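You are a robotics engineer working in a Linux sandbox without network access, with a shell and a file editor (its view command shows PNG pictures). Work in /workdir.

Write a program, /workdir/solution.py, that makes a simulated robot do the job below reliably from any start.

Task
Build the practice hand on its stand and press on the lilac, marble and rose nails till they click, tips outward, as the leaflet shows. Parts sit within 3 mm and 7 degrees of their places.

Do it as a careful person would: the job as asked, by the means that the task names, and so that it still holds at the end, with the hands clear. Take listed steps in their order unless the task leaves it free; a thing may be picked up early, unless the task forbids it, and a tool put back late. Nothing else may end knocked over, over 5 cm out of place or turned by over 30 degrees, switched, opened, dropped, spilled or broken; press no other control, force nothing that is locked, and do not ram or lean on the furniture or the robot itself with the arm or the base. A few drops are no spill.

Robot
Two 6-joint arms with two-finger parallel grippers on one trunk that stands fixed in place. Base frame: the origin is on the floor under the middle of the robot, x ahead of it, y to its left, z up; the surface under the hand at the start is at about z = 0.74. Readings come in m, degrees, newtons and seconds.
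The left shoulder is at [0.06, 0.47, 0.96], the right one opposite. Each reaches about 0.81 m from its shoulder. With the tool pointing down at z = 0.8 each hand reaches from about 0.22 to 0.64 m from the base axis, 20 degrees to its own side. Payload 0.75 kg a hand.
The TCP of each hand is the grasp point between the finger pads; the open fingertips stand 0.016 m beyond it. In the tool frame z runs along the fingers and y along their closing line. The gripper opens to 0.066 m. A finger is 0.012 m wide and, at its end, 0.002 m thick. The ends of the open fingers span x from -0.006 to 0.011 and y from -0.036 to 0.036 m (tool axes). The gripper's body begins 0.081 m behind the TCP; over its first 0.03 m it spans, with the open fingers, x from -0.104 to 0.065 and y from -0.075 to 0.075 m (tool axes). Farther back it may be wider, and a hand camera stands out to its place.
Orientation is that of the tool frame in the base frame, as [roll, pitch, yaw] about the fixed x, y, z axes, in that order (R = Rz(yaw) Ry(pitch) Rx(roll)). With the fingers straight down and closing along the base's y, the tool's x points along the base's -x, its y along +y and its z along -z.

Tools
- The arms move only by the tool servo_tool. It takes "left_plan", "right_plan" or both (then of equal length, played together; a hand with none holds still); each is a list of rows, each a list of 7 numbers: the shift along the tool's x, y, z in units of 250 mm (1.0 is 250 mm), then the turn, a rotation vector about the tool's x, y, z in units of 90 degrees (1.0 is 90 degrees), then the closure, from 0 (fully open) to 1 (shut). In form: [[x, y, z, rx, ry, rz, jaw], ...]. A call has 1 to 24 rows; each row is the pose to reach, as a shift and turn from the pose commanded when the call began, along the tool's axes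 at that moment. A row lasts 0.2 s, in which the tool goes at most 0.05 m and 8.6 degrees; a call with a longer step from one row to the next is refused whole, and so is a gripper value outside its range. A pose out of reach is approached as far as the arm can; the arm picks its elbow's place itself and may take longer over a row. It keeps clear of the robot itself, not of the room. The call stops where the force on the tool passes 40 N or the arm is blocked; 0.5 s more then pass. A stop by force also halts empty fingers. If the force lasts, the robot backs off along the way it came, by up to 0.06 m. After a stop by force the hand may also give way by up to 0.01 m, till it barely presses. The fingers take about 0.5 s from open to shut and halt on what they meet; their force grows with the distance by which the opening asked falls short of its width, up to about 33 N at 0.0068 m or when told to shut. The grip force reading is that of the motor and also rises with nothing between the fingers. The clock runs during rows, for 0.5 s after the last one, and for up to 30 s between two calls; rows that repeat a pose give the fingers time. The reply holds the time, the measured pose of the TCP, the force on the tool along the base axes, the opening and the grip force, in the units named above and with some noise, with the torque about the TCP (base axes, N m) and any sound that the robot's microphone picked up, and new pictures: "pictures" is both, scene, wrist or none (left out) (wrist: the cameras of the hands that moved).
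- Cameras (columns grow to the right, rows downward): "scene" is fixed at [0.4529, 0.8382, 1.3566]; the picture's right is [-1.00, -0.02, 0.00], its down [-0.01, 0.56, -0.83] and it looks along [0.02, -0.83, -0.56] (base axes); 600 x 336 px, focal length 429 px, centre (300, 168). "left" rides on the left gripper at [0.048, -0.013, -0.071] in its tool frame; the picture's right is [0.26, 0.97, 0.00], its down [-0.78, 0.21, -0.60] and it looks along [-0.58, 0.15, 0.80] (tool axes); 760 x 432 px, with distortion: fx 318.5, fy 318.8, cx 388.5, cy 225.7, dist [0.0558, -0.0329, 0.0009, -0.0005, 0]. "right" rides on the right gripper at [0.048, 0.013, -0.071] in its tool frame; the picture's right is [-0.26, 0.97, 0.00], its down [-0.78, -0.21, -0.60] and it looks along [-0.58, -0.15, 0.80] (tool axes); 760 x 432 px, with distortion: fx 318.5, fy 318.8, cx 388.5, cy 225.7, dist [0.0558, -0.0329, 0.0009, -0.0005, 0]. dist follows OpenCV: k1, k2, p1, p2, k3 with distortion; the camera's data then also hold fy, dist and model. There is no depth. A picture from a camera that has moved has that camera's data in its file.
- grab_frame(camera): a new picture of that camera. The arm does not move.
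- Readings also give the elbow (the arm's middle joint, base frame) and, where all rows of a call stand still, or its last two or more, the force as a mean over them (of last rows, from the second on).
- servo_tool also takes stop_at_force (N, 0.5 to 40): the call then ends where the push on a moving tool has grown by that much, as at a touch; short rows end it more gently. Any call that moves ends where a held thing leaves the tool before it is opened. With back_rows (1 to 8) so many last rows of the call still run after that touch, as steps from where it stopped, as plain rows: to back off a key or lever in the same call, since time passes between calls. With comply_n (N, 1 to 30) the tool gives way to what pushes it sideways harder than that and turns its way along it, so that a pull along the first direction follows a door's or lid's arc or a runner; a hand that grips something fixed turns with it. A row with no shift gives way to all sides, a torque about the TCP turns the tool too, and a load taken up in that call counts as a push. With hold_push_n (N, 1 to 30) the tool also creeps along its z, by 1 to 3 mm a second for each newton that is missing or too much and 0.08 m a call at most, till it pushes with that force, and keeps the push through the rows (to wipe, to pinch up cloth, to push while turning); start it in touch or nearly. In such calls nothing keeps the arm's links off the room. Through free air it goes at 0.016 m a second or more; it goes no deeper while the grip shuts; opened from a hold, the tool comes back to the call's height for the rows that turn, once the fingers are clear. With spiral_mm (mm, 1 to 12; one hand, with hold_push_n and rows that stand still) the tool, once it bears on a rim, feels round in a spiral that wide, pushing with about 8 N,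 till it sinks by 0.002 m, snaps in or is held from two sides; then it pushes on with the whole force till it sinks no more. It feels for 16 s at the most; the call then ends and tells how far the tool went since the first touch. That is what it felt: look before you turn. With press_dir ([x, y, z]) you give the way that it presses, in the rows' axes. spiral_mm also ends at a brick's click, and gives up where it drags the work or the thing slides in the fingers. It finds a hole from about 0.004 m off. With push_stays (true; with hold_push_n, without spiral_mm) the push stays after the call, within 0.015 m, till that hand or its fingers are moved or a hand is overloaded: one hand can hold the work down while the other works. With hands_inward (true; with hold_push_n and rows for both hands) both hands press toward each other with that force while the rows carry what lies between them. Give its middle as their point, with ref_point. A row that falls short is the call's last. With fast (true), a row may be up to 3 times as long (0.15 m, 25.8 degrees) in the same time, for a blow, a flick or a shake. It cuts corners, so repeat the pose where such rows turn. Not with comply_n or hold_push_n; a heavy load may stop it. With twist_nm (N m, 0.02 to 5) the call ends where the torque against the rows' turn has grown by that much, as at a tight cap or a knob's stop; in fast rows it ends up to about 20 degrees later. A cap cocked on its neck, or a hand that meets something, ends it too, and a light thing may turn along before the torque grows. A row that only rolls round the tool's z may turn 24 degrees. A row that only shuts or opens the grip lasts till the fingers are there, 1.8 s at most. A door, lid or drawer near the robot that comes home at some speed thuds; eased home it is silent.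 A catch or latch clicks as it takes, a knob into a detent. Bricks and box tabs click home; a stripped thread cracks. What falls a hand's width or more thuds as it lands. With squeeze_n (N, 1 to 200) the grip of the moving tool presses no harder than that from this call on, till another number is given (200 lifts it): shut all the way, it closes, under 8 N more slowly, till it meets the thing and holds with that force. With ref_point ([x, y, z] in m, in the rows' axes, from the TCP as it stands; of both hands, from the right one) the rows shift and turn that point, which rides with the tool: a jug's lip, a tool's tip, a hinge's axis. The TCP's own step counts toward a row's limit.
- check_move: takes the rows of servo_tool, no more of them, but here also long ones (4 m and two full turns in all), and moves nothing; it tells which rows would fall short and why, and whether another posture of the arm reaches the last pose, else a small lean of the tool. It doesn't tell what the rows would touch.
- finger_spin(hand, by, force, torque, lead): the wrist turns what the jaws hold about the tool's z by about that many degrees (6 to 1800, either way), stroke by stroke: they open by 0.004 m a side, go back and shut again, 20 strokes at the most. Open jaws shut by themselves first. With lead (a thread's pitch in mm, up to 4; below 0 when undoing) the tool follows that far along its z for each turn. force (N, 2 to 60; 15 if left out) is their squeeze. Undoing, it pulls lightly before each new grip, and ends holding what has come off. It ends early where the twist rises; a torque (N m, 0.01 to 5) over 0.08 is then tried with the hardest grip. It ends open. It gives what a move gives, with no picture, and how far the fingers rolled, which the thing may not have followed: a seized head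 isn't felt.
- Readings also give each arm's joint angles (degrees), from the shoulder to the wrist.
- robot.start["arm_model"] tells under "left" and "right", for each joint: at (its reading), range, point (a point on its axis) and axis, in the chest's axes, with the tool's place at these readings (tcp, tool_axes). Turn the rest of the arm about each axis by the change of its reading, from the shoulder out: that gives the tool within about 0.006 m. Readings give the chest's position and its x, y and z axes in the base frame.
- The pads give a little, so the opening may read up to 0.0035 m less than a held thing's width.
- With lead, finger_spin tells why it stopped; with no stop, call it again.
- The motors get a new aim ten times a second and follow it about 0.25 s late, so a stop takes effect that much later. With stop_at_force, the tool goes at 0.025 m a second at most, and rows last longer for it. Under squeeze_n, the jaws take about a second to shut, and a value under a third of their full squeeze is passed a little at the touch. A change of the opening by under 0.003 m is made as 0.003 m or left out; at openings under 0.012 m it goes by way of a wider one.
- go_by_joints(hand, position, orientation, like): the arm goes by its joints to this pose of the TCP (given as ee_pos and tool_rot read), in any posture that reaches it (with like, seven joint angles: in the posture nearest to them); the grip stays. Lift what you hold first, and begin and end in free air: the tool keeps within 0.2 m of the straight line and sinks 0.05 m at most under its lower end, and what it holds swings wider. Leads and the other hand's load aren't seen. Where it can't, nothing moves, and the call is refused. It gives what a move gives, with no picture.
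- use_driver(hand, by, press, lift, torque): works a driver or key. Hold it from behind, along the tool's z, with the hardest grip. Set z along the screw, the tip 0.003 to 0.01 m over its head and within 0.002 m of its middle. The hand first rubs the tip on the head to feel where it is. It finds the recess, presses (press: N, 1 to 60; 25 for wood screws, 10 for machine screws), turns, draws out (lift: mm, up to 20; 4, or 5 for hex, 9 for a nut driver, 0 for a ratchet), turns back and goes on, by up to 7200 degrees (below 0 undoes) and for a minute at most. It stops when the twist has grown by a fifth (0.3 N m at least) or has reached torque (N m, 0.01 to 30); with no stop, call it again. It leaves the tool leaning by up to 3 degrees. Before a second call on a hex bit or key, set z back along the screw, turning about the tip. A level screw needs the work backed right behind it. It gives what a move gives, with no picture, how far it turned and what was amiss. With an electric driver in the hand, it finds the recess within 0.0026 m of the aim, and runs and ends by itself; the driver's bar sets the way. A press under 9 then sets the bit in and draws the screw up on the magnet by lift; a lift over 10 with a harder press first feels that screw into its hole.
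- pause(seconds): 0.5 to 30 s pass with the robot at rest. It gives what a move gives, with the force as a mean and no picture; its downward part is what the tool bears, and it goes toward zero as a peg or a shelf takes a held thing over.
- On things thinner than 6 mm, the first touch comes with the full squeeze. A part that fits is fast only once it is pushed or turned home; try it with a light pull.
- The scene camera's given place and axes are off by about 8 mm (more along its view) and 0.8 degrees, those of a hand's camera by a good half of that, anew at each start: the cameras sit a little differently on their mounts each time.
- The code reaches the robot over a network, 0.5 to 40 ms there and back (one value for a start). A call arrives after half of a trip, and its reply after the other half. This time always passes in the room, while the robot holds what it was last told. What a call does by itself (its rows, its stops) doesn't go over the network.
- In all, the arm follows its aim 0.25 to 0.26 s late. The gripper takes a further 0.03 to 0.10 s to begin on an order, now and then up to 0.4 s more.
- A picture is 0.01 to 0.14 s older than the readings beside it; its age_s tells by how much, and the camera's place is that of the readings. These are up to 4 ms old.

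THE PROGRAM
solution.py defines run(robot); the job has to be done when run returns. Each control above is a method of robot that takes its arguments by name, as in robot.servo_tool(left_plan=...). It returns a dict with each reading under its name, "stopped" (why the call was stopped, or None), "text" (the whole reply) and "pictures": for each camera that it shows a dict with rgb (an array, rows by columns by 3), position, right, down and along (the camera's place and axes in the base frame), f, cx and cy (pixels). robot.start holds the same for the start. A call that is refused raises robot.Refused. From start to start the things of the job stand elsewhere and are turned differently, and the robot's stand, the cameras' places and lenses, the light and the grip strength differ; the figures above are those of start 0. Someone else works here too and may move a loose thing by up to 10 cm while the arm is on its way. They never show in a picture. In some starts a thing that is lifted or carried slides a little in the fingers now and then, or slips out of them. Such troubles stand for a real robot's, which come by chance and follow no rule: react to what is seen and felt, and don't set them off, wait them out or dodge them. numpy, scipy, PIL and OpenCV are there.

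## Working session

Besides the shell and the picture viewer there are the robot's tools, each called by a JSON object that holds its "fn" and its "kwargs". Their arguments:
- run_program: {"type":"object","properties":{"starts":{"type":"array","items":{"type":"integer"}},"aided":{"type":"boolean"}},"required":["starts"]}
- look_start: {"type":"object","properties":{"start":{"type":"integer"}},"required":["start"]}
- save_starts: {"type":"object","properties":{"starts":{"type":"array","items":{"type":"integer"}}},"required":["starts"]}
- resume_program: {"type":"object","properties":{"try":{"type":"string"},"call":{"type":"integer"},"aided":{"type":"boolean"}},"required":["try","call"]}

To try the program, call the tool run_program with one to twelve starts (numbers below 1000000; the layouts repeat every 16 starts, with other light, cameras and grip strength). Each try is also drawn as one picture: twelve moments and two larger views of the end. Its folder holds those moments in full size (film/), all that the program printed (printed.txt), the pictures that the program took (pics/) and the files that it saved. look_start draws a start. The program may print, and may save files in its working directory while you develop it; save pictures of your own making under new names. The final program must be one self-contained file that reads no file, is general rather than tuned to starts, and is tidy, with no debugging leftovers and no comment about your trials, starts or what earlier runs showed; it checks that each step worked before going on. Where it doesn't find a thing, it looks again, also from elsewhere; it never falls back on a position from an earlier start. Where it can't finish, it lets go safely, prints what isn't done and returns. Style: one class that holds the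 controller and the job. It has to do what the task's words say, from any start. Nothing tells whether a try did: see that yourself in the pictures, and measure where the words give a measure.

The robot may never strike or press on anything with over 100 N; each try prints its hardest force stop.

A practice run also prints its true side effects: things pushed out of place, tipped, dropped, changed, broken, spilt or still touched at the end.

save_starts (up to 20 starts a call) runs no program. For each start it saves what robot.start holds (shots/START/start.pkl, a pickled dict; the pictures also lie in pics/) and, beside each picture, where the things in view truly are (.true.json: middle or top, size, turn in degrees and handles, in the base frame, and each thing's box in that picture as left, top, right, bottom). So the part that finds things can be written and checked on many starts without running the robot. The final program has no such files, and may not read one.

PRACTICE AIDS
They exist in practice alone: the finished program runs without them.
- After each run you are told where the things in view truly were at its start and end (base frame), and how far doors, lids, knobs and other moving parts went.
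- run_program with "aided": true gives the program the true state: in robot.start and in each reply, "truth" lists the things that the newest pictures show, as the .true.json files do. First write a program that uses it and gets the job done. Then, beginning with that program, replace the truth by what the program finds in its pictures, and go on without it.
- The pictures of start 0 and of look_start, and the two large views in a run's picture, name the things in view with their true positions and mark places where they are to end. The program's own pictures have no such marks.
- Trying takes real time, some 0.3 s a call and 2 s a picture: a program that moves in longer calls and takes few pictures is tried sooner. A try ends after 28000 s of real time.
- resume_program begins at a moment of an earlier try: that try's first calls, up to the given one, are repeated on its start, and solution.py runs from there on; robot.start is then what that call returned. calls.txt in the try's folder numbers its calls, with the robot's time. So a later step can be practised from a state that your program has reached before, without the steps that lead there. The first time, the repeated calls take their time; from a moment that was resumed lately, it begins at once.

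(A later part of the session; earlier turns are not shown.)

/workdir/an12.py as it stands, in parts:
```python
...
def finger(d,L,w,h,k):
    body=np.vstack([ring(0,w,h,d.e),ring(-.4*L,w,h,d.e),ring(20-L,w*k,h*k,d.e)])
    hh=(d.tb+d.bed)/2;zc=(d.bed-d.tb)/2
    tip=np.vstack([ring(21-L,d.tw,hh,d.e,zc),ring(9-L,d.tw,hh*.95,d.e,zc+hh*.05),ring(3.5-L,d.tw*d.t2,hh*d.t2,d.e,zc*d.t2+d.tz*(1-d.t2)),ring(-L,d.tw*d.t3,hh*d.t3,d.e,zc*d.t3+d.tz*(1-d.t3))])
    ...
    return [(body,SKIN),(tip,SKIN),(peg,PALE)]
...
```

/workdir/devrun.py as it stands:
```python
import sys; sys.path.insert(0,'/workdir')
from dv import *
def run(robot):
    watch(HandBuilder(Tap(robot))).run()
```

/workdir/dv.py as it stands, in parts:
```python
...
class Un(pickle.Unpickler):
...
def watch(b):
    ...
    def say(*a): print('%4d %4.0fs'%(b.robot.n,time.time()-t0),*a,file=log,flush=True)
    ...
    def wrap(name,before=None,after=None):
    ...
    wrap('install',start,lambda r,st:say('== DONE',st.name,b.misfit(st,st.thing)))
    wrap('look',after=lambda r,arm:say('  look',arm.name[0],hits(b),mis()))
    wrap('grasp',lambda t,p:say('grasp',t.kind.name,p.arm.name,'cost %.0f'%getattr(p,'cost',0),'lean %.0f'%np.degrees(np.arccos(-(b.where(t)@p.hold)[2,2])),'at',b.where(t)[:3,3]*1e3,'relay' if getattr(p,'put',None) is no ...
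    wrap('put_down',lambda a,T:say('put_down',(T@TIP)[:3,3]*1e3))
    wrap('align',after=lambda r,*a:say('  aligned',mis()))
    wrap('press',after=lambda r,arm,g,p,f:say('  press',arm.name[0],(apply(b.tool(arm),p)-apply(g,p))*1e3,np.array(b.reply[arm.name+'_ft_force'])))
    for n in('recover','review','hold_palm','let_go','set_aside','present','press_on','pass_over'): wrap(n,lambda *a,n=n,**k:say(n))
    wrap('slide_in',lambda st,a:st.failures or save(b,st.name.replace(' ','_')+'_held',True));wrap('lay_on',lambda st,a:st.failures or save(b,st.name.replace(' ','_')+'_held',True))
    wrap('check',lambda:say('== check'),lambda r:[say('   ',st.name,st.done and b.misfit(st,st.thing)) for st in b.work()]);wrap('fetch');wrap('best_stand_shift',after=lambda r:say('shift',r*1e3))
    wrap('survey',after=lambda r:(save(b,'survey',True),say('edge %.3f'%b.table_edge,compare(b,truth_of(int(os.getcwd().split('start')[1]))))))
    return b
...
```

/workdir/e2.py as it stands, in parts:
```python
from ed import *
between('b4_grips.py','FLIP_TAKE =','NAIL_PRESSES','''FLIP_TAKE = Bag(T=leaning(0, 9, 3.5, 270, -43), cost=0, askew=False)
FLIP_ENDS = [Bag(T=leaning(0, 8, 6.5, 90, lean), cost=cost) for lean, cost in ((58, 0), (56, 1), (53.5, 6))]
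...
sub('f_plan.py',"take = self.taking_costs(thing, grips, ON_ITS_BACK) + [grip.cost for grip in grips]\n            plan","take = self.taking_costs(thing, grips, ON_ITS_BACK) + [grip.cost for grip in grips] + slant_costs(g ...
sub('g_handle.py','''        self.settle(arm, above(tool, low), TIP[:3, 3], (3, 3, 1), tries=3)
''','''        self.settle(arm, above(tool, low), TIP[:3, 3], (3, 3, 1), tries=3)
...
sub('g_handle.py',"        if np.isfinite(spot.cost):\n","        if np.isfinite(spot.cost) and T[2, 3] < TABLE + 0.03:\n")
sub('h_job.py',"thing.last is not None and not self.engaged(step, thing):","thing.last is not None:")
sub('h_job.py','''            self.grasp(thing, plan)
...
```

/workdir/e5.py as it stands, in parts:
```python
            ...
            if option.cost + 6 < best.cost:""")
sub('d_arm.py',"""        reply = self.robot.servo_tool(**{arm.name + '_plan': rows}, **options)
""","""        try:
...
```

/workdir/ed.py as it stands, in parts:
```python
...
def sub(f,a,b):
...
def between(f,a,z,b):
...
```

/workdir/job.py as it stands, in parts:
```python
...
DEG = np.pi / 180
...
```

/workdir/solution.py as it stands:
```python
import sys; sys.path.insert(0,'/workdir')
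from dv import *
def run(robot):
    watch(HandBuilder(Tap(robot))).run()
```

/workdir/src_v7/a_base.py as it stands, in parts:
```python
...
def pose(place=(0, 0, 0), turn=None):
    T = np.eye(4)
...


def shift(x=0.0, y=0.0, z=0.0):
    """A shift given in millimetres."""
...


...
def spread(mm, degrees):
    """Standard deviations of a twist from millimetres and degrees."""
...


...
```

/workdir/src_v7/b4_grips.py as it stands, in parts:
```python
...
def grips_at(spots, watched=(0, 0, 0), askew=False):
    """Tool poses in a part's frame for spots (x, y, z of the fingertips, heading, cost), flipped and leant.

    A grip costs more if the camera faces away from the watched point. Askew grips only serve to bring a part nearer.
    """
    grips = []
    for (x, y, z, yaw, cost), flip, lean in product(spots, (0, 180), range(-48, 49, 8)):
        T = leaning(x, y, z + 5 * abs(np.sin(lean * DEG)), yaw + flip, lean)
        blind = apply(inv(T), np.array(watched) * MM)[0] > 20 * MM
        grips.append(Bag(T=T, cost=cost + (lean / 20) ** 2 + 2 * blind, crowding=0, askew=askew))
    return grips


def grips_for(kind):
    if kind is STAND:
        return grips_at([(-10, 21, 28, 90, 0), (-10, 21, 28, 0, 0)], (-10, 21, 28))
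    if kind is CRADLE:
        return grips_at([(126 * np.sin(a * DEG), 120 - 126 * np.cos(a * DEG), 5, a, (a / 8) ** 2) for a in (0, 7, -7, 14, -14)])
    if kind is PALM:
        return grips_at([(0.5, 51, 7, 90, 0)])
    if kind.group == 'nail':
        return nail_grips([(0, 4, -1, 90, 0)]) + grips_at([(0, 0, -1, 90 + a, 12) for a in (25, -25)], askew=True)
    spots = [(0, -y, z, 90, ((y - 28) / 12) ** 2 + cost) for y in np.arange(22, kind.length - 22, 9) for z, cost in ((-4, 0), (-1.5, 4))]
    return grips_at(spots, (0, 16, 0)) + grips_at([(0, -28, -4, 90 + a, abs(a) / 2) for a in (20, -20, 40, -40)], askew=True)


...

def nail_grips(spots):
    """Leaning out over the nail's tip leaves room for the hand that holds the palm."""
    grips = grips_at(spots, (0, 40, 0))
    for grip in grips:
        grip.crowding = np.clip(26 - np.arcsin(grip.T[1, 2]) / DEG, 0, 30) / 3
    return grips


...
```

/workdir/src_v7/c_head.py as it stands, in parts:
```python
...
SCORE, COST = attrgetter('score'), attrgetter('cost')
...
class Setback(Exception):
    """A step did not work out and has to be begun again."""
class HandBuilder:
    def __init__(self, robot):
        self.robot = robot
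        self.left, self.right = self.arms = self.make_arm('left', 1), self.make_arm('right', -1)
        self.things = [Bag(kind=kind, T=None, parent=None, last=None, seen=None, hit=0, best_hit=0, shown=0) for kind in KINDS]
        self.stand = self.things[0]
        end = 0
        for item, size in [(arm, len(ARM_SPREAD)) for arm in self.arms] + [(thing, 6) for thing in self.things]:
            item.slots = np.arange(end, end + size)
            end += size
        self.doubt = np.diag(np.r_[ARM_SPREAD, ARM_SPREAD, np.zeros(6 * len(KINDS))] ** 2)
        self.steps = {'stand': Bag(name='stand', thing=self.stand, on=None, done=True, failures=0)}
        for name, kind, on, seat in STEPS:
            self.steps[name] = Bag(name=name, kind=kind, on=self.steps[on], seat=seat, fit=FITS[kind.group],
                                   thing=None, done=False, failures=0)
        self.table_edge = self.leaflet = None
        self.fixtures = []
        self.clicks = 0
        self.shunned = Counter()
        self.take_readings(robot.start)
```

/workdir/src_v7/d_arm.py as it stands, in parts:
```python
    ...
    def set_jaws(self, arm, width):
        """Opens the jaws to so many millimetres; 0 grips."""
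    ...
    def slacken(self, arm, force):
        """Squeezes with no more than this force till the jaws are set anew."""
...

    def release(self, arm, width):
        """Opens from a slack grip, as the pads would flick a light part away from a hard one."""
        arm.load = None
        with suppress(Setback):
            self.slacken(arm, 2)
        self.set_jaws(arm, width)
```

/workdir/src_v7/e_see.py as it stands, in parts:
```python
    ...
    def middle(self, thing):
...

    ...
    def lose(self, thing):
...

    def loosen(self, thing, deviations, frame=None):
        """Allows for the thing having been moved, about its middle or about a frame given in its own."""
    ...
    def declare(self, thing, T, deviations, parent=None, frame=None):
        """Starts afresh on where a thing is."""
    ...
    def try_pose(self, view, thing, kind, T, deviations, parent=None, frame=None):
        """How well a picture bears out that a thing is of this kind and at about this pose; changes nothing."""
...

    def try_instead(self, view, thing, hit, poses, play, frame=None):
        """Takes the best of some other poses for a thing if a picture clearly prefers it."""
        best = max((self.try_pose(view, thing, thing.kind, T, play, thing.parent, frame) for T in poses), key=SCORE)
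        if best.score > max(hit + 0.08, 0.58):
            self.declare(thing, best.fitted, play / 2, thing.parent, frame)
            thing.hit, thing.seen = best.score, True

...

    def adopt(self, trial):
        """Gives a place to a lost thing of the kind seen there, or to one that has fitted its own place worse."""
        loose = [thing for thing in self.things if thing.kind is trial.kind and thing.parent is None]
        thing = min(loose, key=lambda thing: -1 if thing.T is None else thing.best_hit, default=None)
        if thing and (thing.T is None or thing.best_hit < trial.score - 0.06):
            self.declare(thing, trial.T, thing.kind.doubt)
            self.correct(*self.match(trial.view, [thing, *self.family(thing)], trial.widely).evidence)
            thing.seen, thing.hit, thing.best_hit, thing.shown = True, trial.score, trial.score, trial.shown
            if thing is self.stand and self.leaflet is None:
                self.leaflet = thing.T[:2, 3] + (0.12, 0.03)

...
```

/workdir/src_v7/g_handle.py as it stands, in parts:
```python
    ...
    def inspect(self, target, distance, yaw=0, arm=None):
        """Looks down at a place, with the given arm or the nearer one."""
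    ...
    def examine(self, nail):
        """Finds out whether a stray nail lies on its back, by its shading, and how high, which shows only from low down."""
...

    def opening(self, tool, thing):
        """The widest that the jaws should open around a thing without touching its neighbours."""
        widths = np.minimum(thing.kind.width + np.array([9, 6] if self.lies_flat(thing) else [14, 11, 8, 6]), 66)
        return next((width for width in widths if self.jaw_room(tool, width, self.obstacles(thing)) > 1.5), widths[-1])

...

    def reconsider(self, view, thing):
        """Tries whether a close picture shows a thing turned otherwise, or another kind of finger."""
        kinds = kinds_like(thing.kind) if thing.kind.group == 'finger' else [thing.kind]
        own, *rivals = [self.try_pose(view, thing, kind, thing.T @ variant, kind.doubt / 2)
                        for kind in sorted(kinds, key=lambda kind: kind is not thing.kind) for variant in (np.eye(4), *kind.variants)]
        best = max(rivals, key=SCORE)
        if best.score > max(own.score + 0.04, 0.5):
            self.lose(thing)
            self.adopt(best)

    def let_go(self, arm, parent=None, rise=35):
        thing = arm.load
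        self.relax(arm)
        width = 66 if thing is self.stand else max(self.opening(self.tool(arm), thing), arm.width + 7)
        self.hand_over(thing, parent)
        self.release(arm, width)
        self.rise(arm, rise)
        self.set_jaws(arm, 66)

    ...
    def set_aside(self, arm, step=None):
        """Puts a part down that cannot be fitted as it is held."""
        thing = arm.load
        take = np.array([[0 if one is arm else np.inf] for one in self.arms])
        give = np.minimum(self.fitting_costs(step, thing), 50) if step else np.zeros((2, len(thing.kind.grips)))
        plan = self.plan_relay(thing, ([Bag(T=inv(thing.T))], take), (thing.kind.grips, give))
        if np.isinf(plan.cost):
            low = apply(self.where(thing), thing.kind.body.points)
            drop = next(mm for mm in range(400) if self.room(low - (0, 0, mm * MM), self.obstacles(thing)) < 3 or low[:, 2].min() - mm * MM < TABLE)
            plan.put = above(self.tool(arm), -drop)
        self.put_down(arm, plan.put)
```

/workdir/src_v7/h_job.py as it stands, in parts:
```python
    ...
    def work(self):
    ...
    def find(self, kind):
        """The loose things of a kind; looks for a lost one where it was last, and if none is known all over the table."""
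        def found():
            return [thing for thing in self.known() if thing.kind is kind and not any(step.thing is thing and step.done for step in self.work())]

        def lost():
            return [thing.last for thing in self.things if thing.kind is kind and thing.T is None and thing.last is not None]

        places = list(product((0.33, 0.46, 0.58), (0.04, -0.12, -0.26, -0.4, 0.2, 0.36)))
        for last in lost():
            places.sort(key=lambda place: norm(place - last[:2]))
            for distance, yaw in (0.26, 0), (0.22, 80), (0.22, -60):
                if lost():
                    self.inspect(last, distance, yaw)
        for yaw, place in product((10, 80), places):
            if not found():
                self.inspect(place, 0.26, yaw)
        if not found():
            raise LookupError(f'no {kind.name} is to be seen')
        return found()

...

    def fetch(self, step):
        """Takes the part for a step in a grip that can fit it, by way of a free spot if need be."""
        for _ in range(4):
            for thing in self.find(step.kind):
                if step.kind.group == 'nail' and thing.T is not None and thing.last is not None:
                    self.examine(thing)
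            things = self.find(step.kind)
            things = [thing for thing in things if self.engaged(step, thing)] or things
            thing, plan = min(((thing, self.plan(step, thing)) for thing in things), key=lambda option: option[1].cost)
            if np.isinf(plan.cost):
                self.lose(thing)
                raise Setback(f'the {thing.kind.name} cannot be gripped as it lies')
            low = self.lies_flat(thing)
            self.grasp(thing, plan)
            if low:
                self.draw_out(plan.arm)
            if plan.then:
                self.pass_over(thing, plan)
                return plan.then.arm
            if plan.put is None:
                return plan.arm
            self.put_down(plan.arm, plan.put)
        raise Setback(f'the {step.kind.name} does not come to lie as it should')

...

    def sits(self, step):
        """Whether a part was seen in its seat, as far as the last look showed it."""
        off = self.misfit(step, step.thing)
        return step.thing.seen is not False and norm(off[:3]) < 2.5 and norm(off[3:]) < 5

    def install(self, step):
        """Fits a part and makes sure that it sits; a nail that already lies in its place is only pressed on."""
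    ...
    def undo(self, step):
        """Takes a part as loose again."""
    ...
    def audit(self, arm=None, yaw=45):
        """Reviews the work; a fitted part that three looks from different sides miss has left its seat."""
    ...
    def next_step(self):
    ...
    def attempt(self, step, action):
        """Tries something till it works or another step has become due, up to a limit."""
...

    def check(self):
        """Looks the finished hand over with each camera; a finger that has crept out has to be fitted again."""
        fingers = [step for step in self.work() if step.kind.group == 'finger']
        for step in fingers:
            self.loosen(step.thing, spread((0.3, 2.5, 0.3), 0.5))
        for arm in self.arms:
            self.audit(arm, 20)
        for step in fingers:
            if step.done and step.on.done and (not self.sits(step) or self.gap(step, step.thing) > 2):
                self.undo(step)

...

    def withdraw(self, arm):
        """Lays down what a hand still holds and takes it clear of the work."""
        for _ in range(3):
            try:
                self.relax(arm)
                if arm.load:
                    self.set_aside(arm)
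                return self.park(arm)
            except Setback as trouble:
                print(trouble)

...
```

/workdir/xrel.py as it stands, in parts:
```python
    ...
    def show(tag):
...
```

```bash
cd /workdir && cat > e70.py <<'E'
from ed import *
# finger identity
between('g_handle.py','    def reconsider(','    def let_go(','''    def reconsider(self, view, thing):
        """Tries whether a close picture shows a thing turned otherwise."""
        own, *rivals = self.try_variants(view, thing, thing.kind)
        best = max(rivals, key=SCORE)
        if best.score > max(own.score + 0.04, 0.5):
            self.lose(thing)
            self.adopt(best)

''')
sub('e_see.py','    def try_instead(','''    def try_variants(self, view, thing, kind):
        """Tries a loose thing as one of this kind, as it is believed to lie and in the poses that look much alike."""
        T = thing.T @ pose(thing.kind.body.centre - kind.body.centre)
        return [self.try_pose(view, thing, kind, T @ variant, kind.doubt / 2) for variant in (np.eye(4), *kind.variants)]

    def try_instead(''')
sub('g_handle.py','    def opening(','''    def identify(self, finger):
        """Tells which of the loose fingers this is by its length and girth, which only close looks from above show."""
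        loose = [thing for thing in self.things if thing.kind.group == 'finger' and thing.parent is None]
        kinds, scores = {thing.kind.name: thing.kind for thing in loose}, Counter()
        for yaw in (0, 70, -50) if len(kinds) > 1 else ():
            view = self.inspect(self.middle(finger), 0.2, yaw)
            if finger.T is None:
                return
            if view and finger.shown > 0.85:
                scores.update({name: max(map(SCORE, self.try_variants(view, finger, kind))) for name, kind in kinds.items()})
                (_, best), (_, second) = scores.most_common(2)
                if best > second + 0.08:
                    break
        kind = kinds[scores.most_common(1)[0][0]] if scores else finger.kind
        if kind is not finger.kind:
            rival = min((thing for thing in loose if thing.kind is kind), key=self.trust_in)
            for thing, new in (rival, finger.kind), (finger, kind):
                if thing.T is not None:
                    self.declare(thing, thing.T @ pose(thing.kind.body.centre - new.body.centre), new.doubt / 2)
                thing.kind, thing.trust = new, 0
        finger.trust = 1

    def opening(''')
import re
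for f in ('c_head.py','e_see.py'):
    s=open('src/'+f).read().replace('best_hit','trust');open('src/'+f,'w').write(s)
sub('e_see.py','''        thing = min(loose, key=lambda thing: -1 if thing.T is None else thing.trust, default=None)
        if thing and (thing.T is None or thing.trust < trial.score - 0.06):''','''        thing = min(loose, key=self.trust_in, default=None)
        if thing and self.trust_in(thing) < trial.score - 0.06:''')
sub('e_see.py','    def adopt(','''    def trust_in(self, thing):
        """How sure it is that a thing is what it is taken for: 1 once identified, else how well it has fitted a picture."""
        return -1 if thing.T is None else thing.trust

    def adopt(''')
sub('h_job.py','''        for yaw, place in product((10, 80), places):''','''        for thing in self.things:
            if not found() and kind.group == thing.kind.group == 'finger' and thing.parent is None and 0 <= self.trust_in(thing) < 1:
                self.identify(thing)
        for yaw, place in product((10, 80), places):''')
between('h_job.py','    def fetch(','            if np.isinf(plan.cost):','''    def choose(self, step):
        """The loose part to use for a step, once it is clear what it is and how it lies, and the plan for taking it."""
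        for _ in range(8):
            things = self.find(step.kind)
            engaged = [thing for thing in things if self.engaged(step, thing)]
            strays = [thing for thing in things if step.kind.group == 'nail' and thing.last is not None]
            if strays:
                self.examine(strays[0])
                continue
            thing, plan = min(((thing, self.plan(step, thing)) for thing in engaged or things), key=lambda option: option[1].cost)
            if step.kind.group != 'finger' or engaged or thing.trust == 1:
                return thing, plan
            self.identify(thing)
        raise Setback(f'the {step.kind.name} cannot be made out')

    def fetch(self, step):
        """Takes the part for a step in a grip that can fit it, by way of a free spot if need be."""
        for _ in range(4):
            thing, plan = self.choose(step)
''')
# release
between('d_arm.py','    def release(',None,'''    def release(self, arm, width):
        """Opens from a slack grip and at first only a little, as the pads would flick a light part away."""
        arm.load, held = None, arm.width
        with suppress(Setback):
            self.slacken(arm, 2)
        for stage in min(held + 4, width), width:
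            self.set_jaws(arm, stage)
        if arm.width < width - 2:
            # jaws that are wedged between neighbours would lift them
            self.set_jaws(arm, max(arm.width - 3, (arm.width + held) / 2))
''')
# nail grips
sub('b4_grips.py',"nail_grips([(0, 4, -1, 90, 0)])","nail_grips([(0, 6, -1.7, 90, 0)])")
between('b4_grips.py','def nail_grips(','    return grips\n','''def nail_grips(spots):
    """Slanting pads are shifted to meet the nail where it is widest; leaning out over its tip leaves room for the other hand."""
    grips = grips_at(spots, (0, 40, 0))
    for grip in grips:
        grip.T = shift(y=4.5 * grip.T[1, 2]) @ grip.T
        grip.crowding = np.clip(26 - np.arcsin(grip.T[1, 2]) / DEG, 0, 30) / 3
''')
# check
between('h_job.py','    def check(','    def withdraw(','''    def check(self, tolerance):
        """Looks the finished hand over with each camera; a finger that has crept out by so many millimetres is fitted again."""
        fingers = [step for step in self.work() if step.kind.group == 'finger']
        for step in fingers:
            self.loosen(step.thing, spread((0.3, 2.5, 0.3), 0.5))
        for arm in self.arms:
            self.audit(arm, 20)
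        for step in fingers:
            if step.done and step.on.done and not self.sits(step, tolerance):
                self.undo(step)

    def build(self):
        for tolerance in 2.1, 2.6, 3:
            while step := self.next_step():
                self.attempt(step, lambda: self.install(step))
            self.attempt(self.steps['stand'], lambda: self.check(tolerance))
            if not self.next_step():
                break

''')
sub('h_job.py','''    def sits(self, step):''','''    def sits(self, step, tolerance=2.5):''')
sub('h_job.py','''norm(off[:3]) < 2.5 and norm(off[3:]) < 5''','''norm(off[:3]) < tolerance and norm(off[3:]) < max(5, 2.3 * tolerance)''')
E
python3 e70.py && sed -i 's/max(5, 2.3 \* tolerance)/5/' src/h_job.py && ./build.sh && python3 - <<'E'
import re
s=open('/workdir/dv.py').read()
s=s.replace("wrap('check',lambda:say('== check'),lambda r:[","wrap('identify',lambda t:say('identify',t.kind.name),lambda r,t:say('  is',t.kind.name,t.T is not None));wrap('check',lambda *a:say('== check'),lambda r,*a:[")
s+='''
_undump2=undump
def undump(s,robot=None):
    b=_undump2(s,robot)
    for t in b.things:
        if not hasattr(t,'trust'): t.trust=t.best_hit
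    return b
'''
open('/workdir/dv.py','w').write(s)
E
grep -n "check\|== DONE" runs/066_start88/log.txt | tail -20; sed -n '/== check/,$p' runs/066_start88/log.txt | cut -c1-170 | grep -v "  look" | head -70
```

```text
27:  74  274s == DONE cradle bar [ 0.2  0.2  0.  -0.1 -1.2 -0.1]
44: 104  343s == DONE palm [ 0.   0.1  0.1 -0.2 -0.1 -0.3]
64: 148  474s == DONE middle finger [-0.2 -0.9 -0.   0.   0.1 -0.5]
82: 195  609s == DONE index finger [-0.1 -1.2 -0.1  0.1  0.   0.2]
105: 249  753s == DONE ring finger [ 0.2 -1.6 -0.   0.  -0.   0.1]
128: 310  897s == DONE little finger [ 0.7 -0.4 -0.1 -0.1 -0.   0.3]
144: 351 1001s == DONE thumb [ 0.  -0.3 -0.1 -0.   0.2  0.1]
176: 424 1166s == DONE middle nail [ 0.1 -1.3  0.7  0.8 -0.2  1.3]
236: 555 1427s == DONE ring nail [ 0.1 -0.6  0.1 -0.1  0.2 -0.7]
266: 619 1570s == DONE index nail [ 0.5 -0.9  0.3 -0.5 -1.5  1.8]
332: 764 1840s == DONE little nail [ 0.2 -0.6  0.1 -0.  -0.4 -1.6]
365: 829 1992s == DONE thumb nail [ 0.1 -0.6  0.  -0.3 -0.1  0.9]
366: 829 1992s == check
391: 854 2048s == DONE index finger [-0.2 -0.8 -0.1  0.   0.2 -0.3]
400: 876 2088s == DONE ring finger [ 0.6 -0.1 -0.1 -0.  -0.1  0.2]
401: 876 2088s == check
426: 903 2138s == DONE little finger [ 0.  -0.7  0.  -0.1 -0.2 -0.2]
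427: 903 2138s == check
 829 1992s == check
 829 1992s review
 833 2000s review
 837 2007s     cradle bar [ 0.7  0.6 -0.6  0.2 -0.6 -0.3]
 837 2007s     palm [-0.1 -0.3  0.   0.6 -0.1  0.1]
 837 2007s     middle finger [ 0.3 -1.7 -0.5 -0.5 -0.1 -0.3]
 837 2007s     index finger False
 837 2007s     ring finger False
 837 2007s     little finger [ 0.1 -1.  -0.1 -0.3 -1.2  0.9]
 837 2007s     thumb [-0.4 -2.  -1.  -0.2  0.5 -2. ]
 837 2007s     middle nail [-0.3  0.3  1.   0.1  0.6 -1.4]
 837 2007s     ring nail [-1.5 -2.4  1.  -1.2 -0.3 -0.5]
 837 2007s     index nail [-2.1 -2.9  0.6 -1.1  0.3 -2.2]
 837 2007s     little nail [-0.2 -0.8  0.3  0.2 -0.3 -0.7]
 837 2007s     thumb nail [ 0.3 -0.1  0.2 -1.  -0.3  1.5]
 837 2007s == index finger failures 0
 837 2011s grasp medium finger right cost 3 lean 24 at [445.9  31.6 773.7] 
 847 2029s   width 15.4 [-0.1 -0.7 -0.6 -0.1 -0.   0. ]
 849 2037s let_go
 854 2048s == DONE index finger [-0.2 -0.8 -0.1  0.   0.2 -0.3]
 854 2048s == ring finger failures 0
 854 2052s grasp medium finger left cost 0 lean 1 at [438.   74.4 774.9] 
 869 2073s   width 15.4 [ 0.  -0.2 -1.4 -0.2 -0.   0. ]
 871 2079s let_go
 876 2088s == DONE ring finger [ 0.6 -0.1 -0.1 -0.  -0.1  0.2]
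 876 2088s == check
 876 2088s review
 878 2091s review
 882 2099s     cradle bar [ 0.2  0.4 -0.5  0.7 -0.8 -1. ]
 882 2099s     palm [ 0.7 -0.2  0.4  0.6 -0.3 -0.1]
 882 2099s     middle finger [ 0.2 -1.9 -0.1  0.1  0.2 -1.3]
 882 2099s     index finger [-0.1 -0.7 -0.4 -0.   0.3 -2. ]
 882 2099s     ring finger [ 0.5 -0.5 -0.1 -0.2  0.1 -0.8]
 882 2099s     little finger False
 882 2099s     thumb [-0.4 -1.9 -0.7 -0.5  1.  -2.7]
 882 2099s     middle nail [-0.2  0.1  1.2 -0.8  0.5 -1.2]
 882 2099s     ring nail [-0.5 -0.1  0.3 -1.3  0.1  0.3]
 882 2099s     index nail [-0.3 -0.4  0.7 -1.6  0.8 -0.9]
 882 2099s     little nail [ 0.2 -3.1  1.1 -0.4  0.2  0.2]
 882 2099s     thumb nail [ 0.4 -0.1  0.3 -1.8  0.2  2.1]
 882 2099s == little finger failures 0
 882 2102s grasp short finger left cost 0 lean 1 at [442.4  96.4 774.5] 
 896 2122s   width 13.6 [-0.   0.2  0.2 -0.1  0.  -0. ]
 898 2128s let_go
 903 2138s == DONE little finger [ 0.  -0.7  0.  -0.1 -0.2 -0.2]
 903 2138s == check
 903 2138s review
 905 2141s review
 909 2149s     cradle bar [ 0.9  0.8 -0.8  2.4 -0.6 -1. ]
 909 2149s     palm [ 0.7  0.1  0.3  0.6 -0.3  0.2]
 909 2149s     middle finger False
 909 2149s     index finger [-0.4 -0.8 -0.7 -0.9 -0.3 -1.9]
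 909 2149s     ring finger [ 0.  -0.6 -0.1 -0.4  0.6 -0.4]
 909 2149s     little finger [ 0.2  0.1  0.1  0.1 -0.7 -0.3]
 909 2149s     thumb False
 909 2149s     middle nail [-1.7 -2.2  1.8 -0.9  0.6 -1.9]
 909 2149s     ring nail [-0.1 -0.2  0.8 -2.2 -0.2  0.5]
 909 2149s     index nail [-0.3 -0.6  0.7 -0.7  1.4 -1. ]
 909 2149s     little nail [-0.4 -0.5  0.6 -0.1  1.6  0.4]
 909 2149s     thumb nail [-2.9 -2.1  0.3 -2.7  1.1 -1.1]
```

```bash
cd /workdir && python3 -c "
import job" && cp devrun.py solution.py && rm -rf src_v8 && cp -r src src_v8 && df -h /workdir | tail -1 && du -sh runs
```

```text
/dev/vda        252G   11G   71G  14% /
8.7G	runs
```

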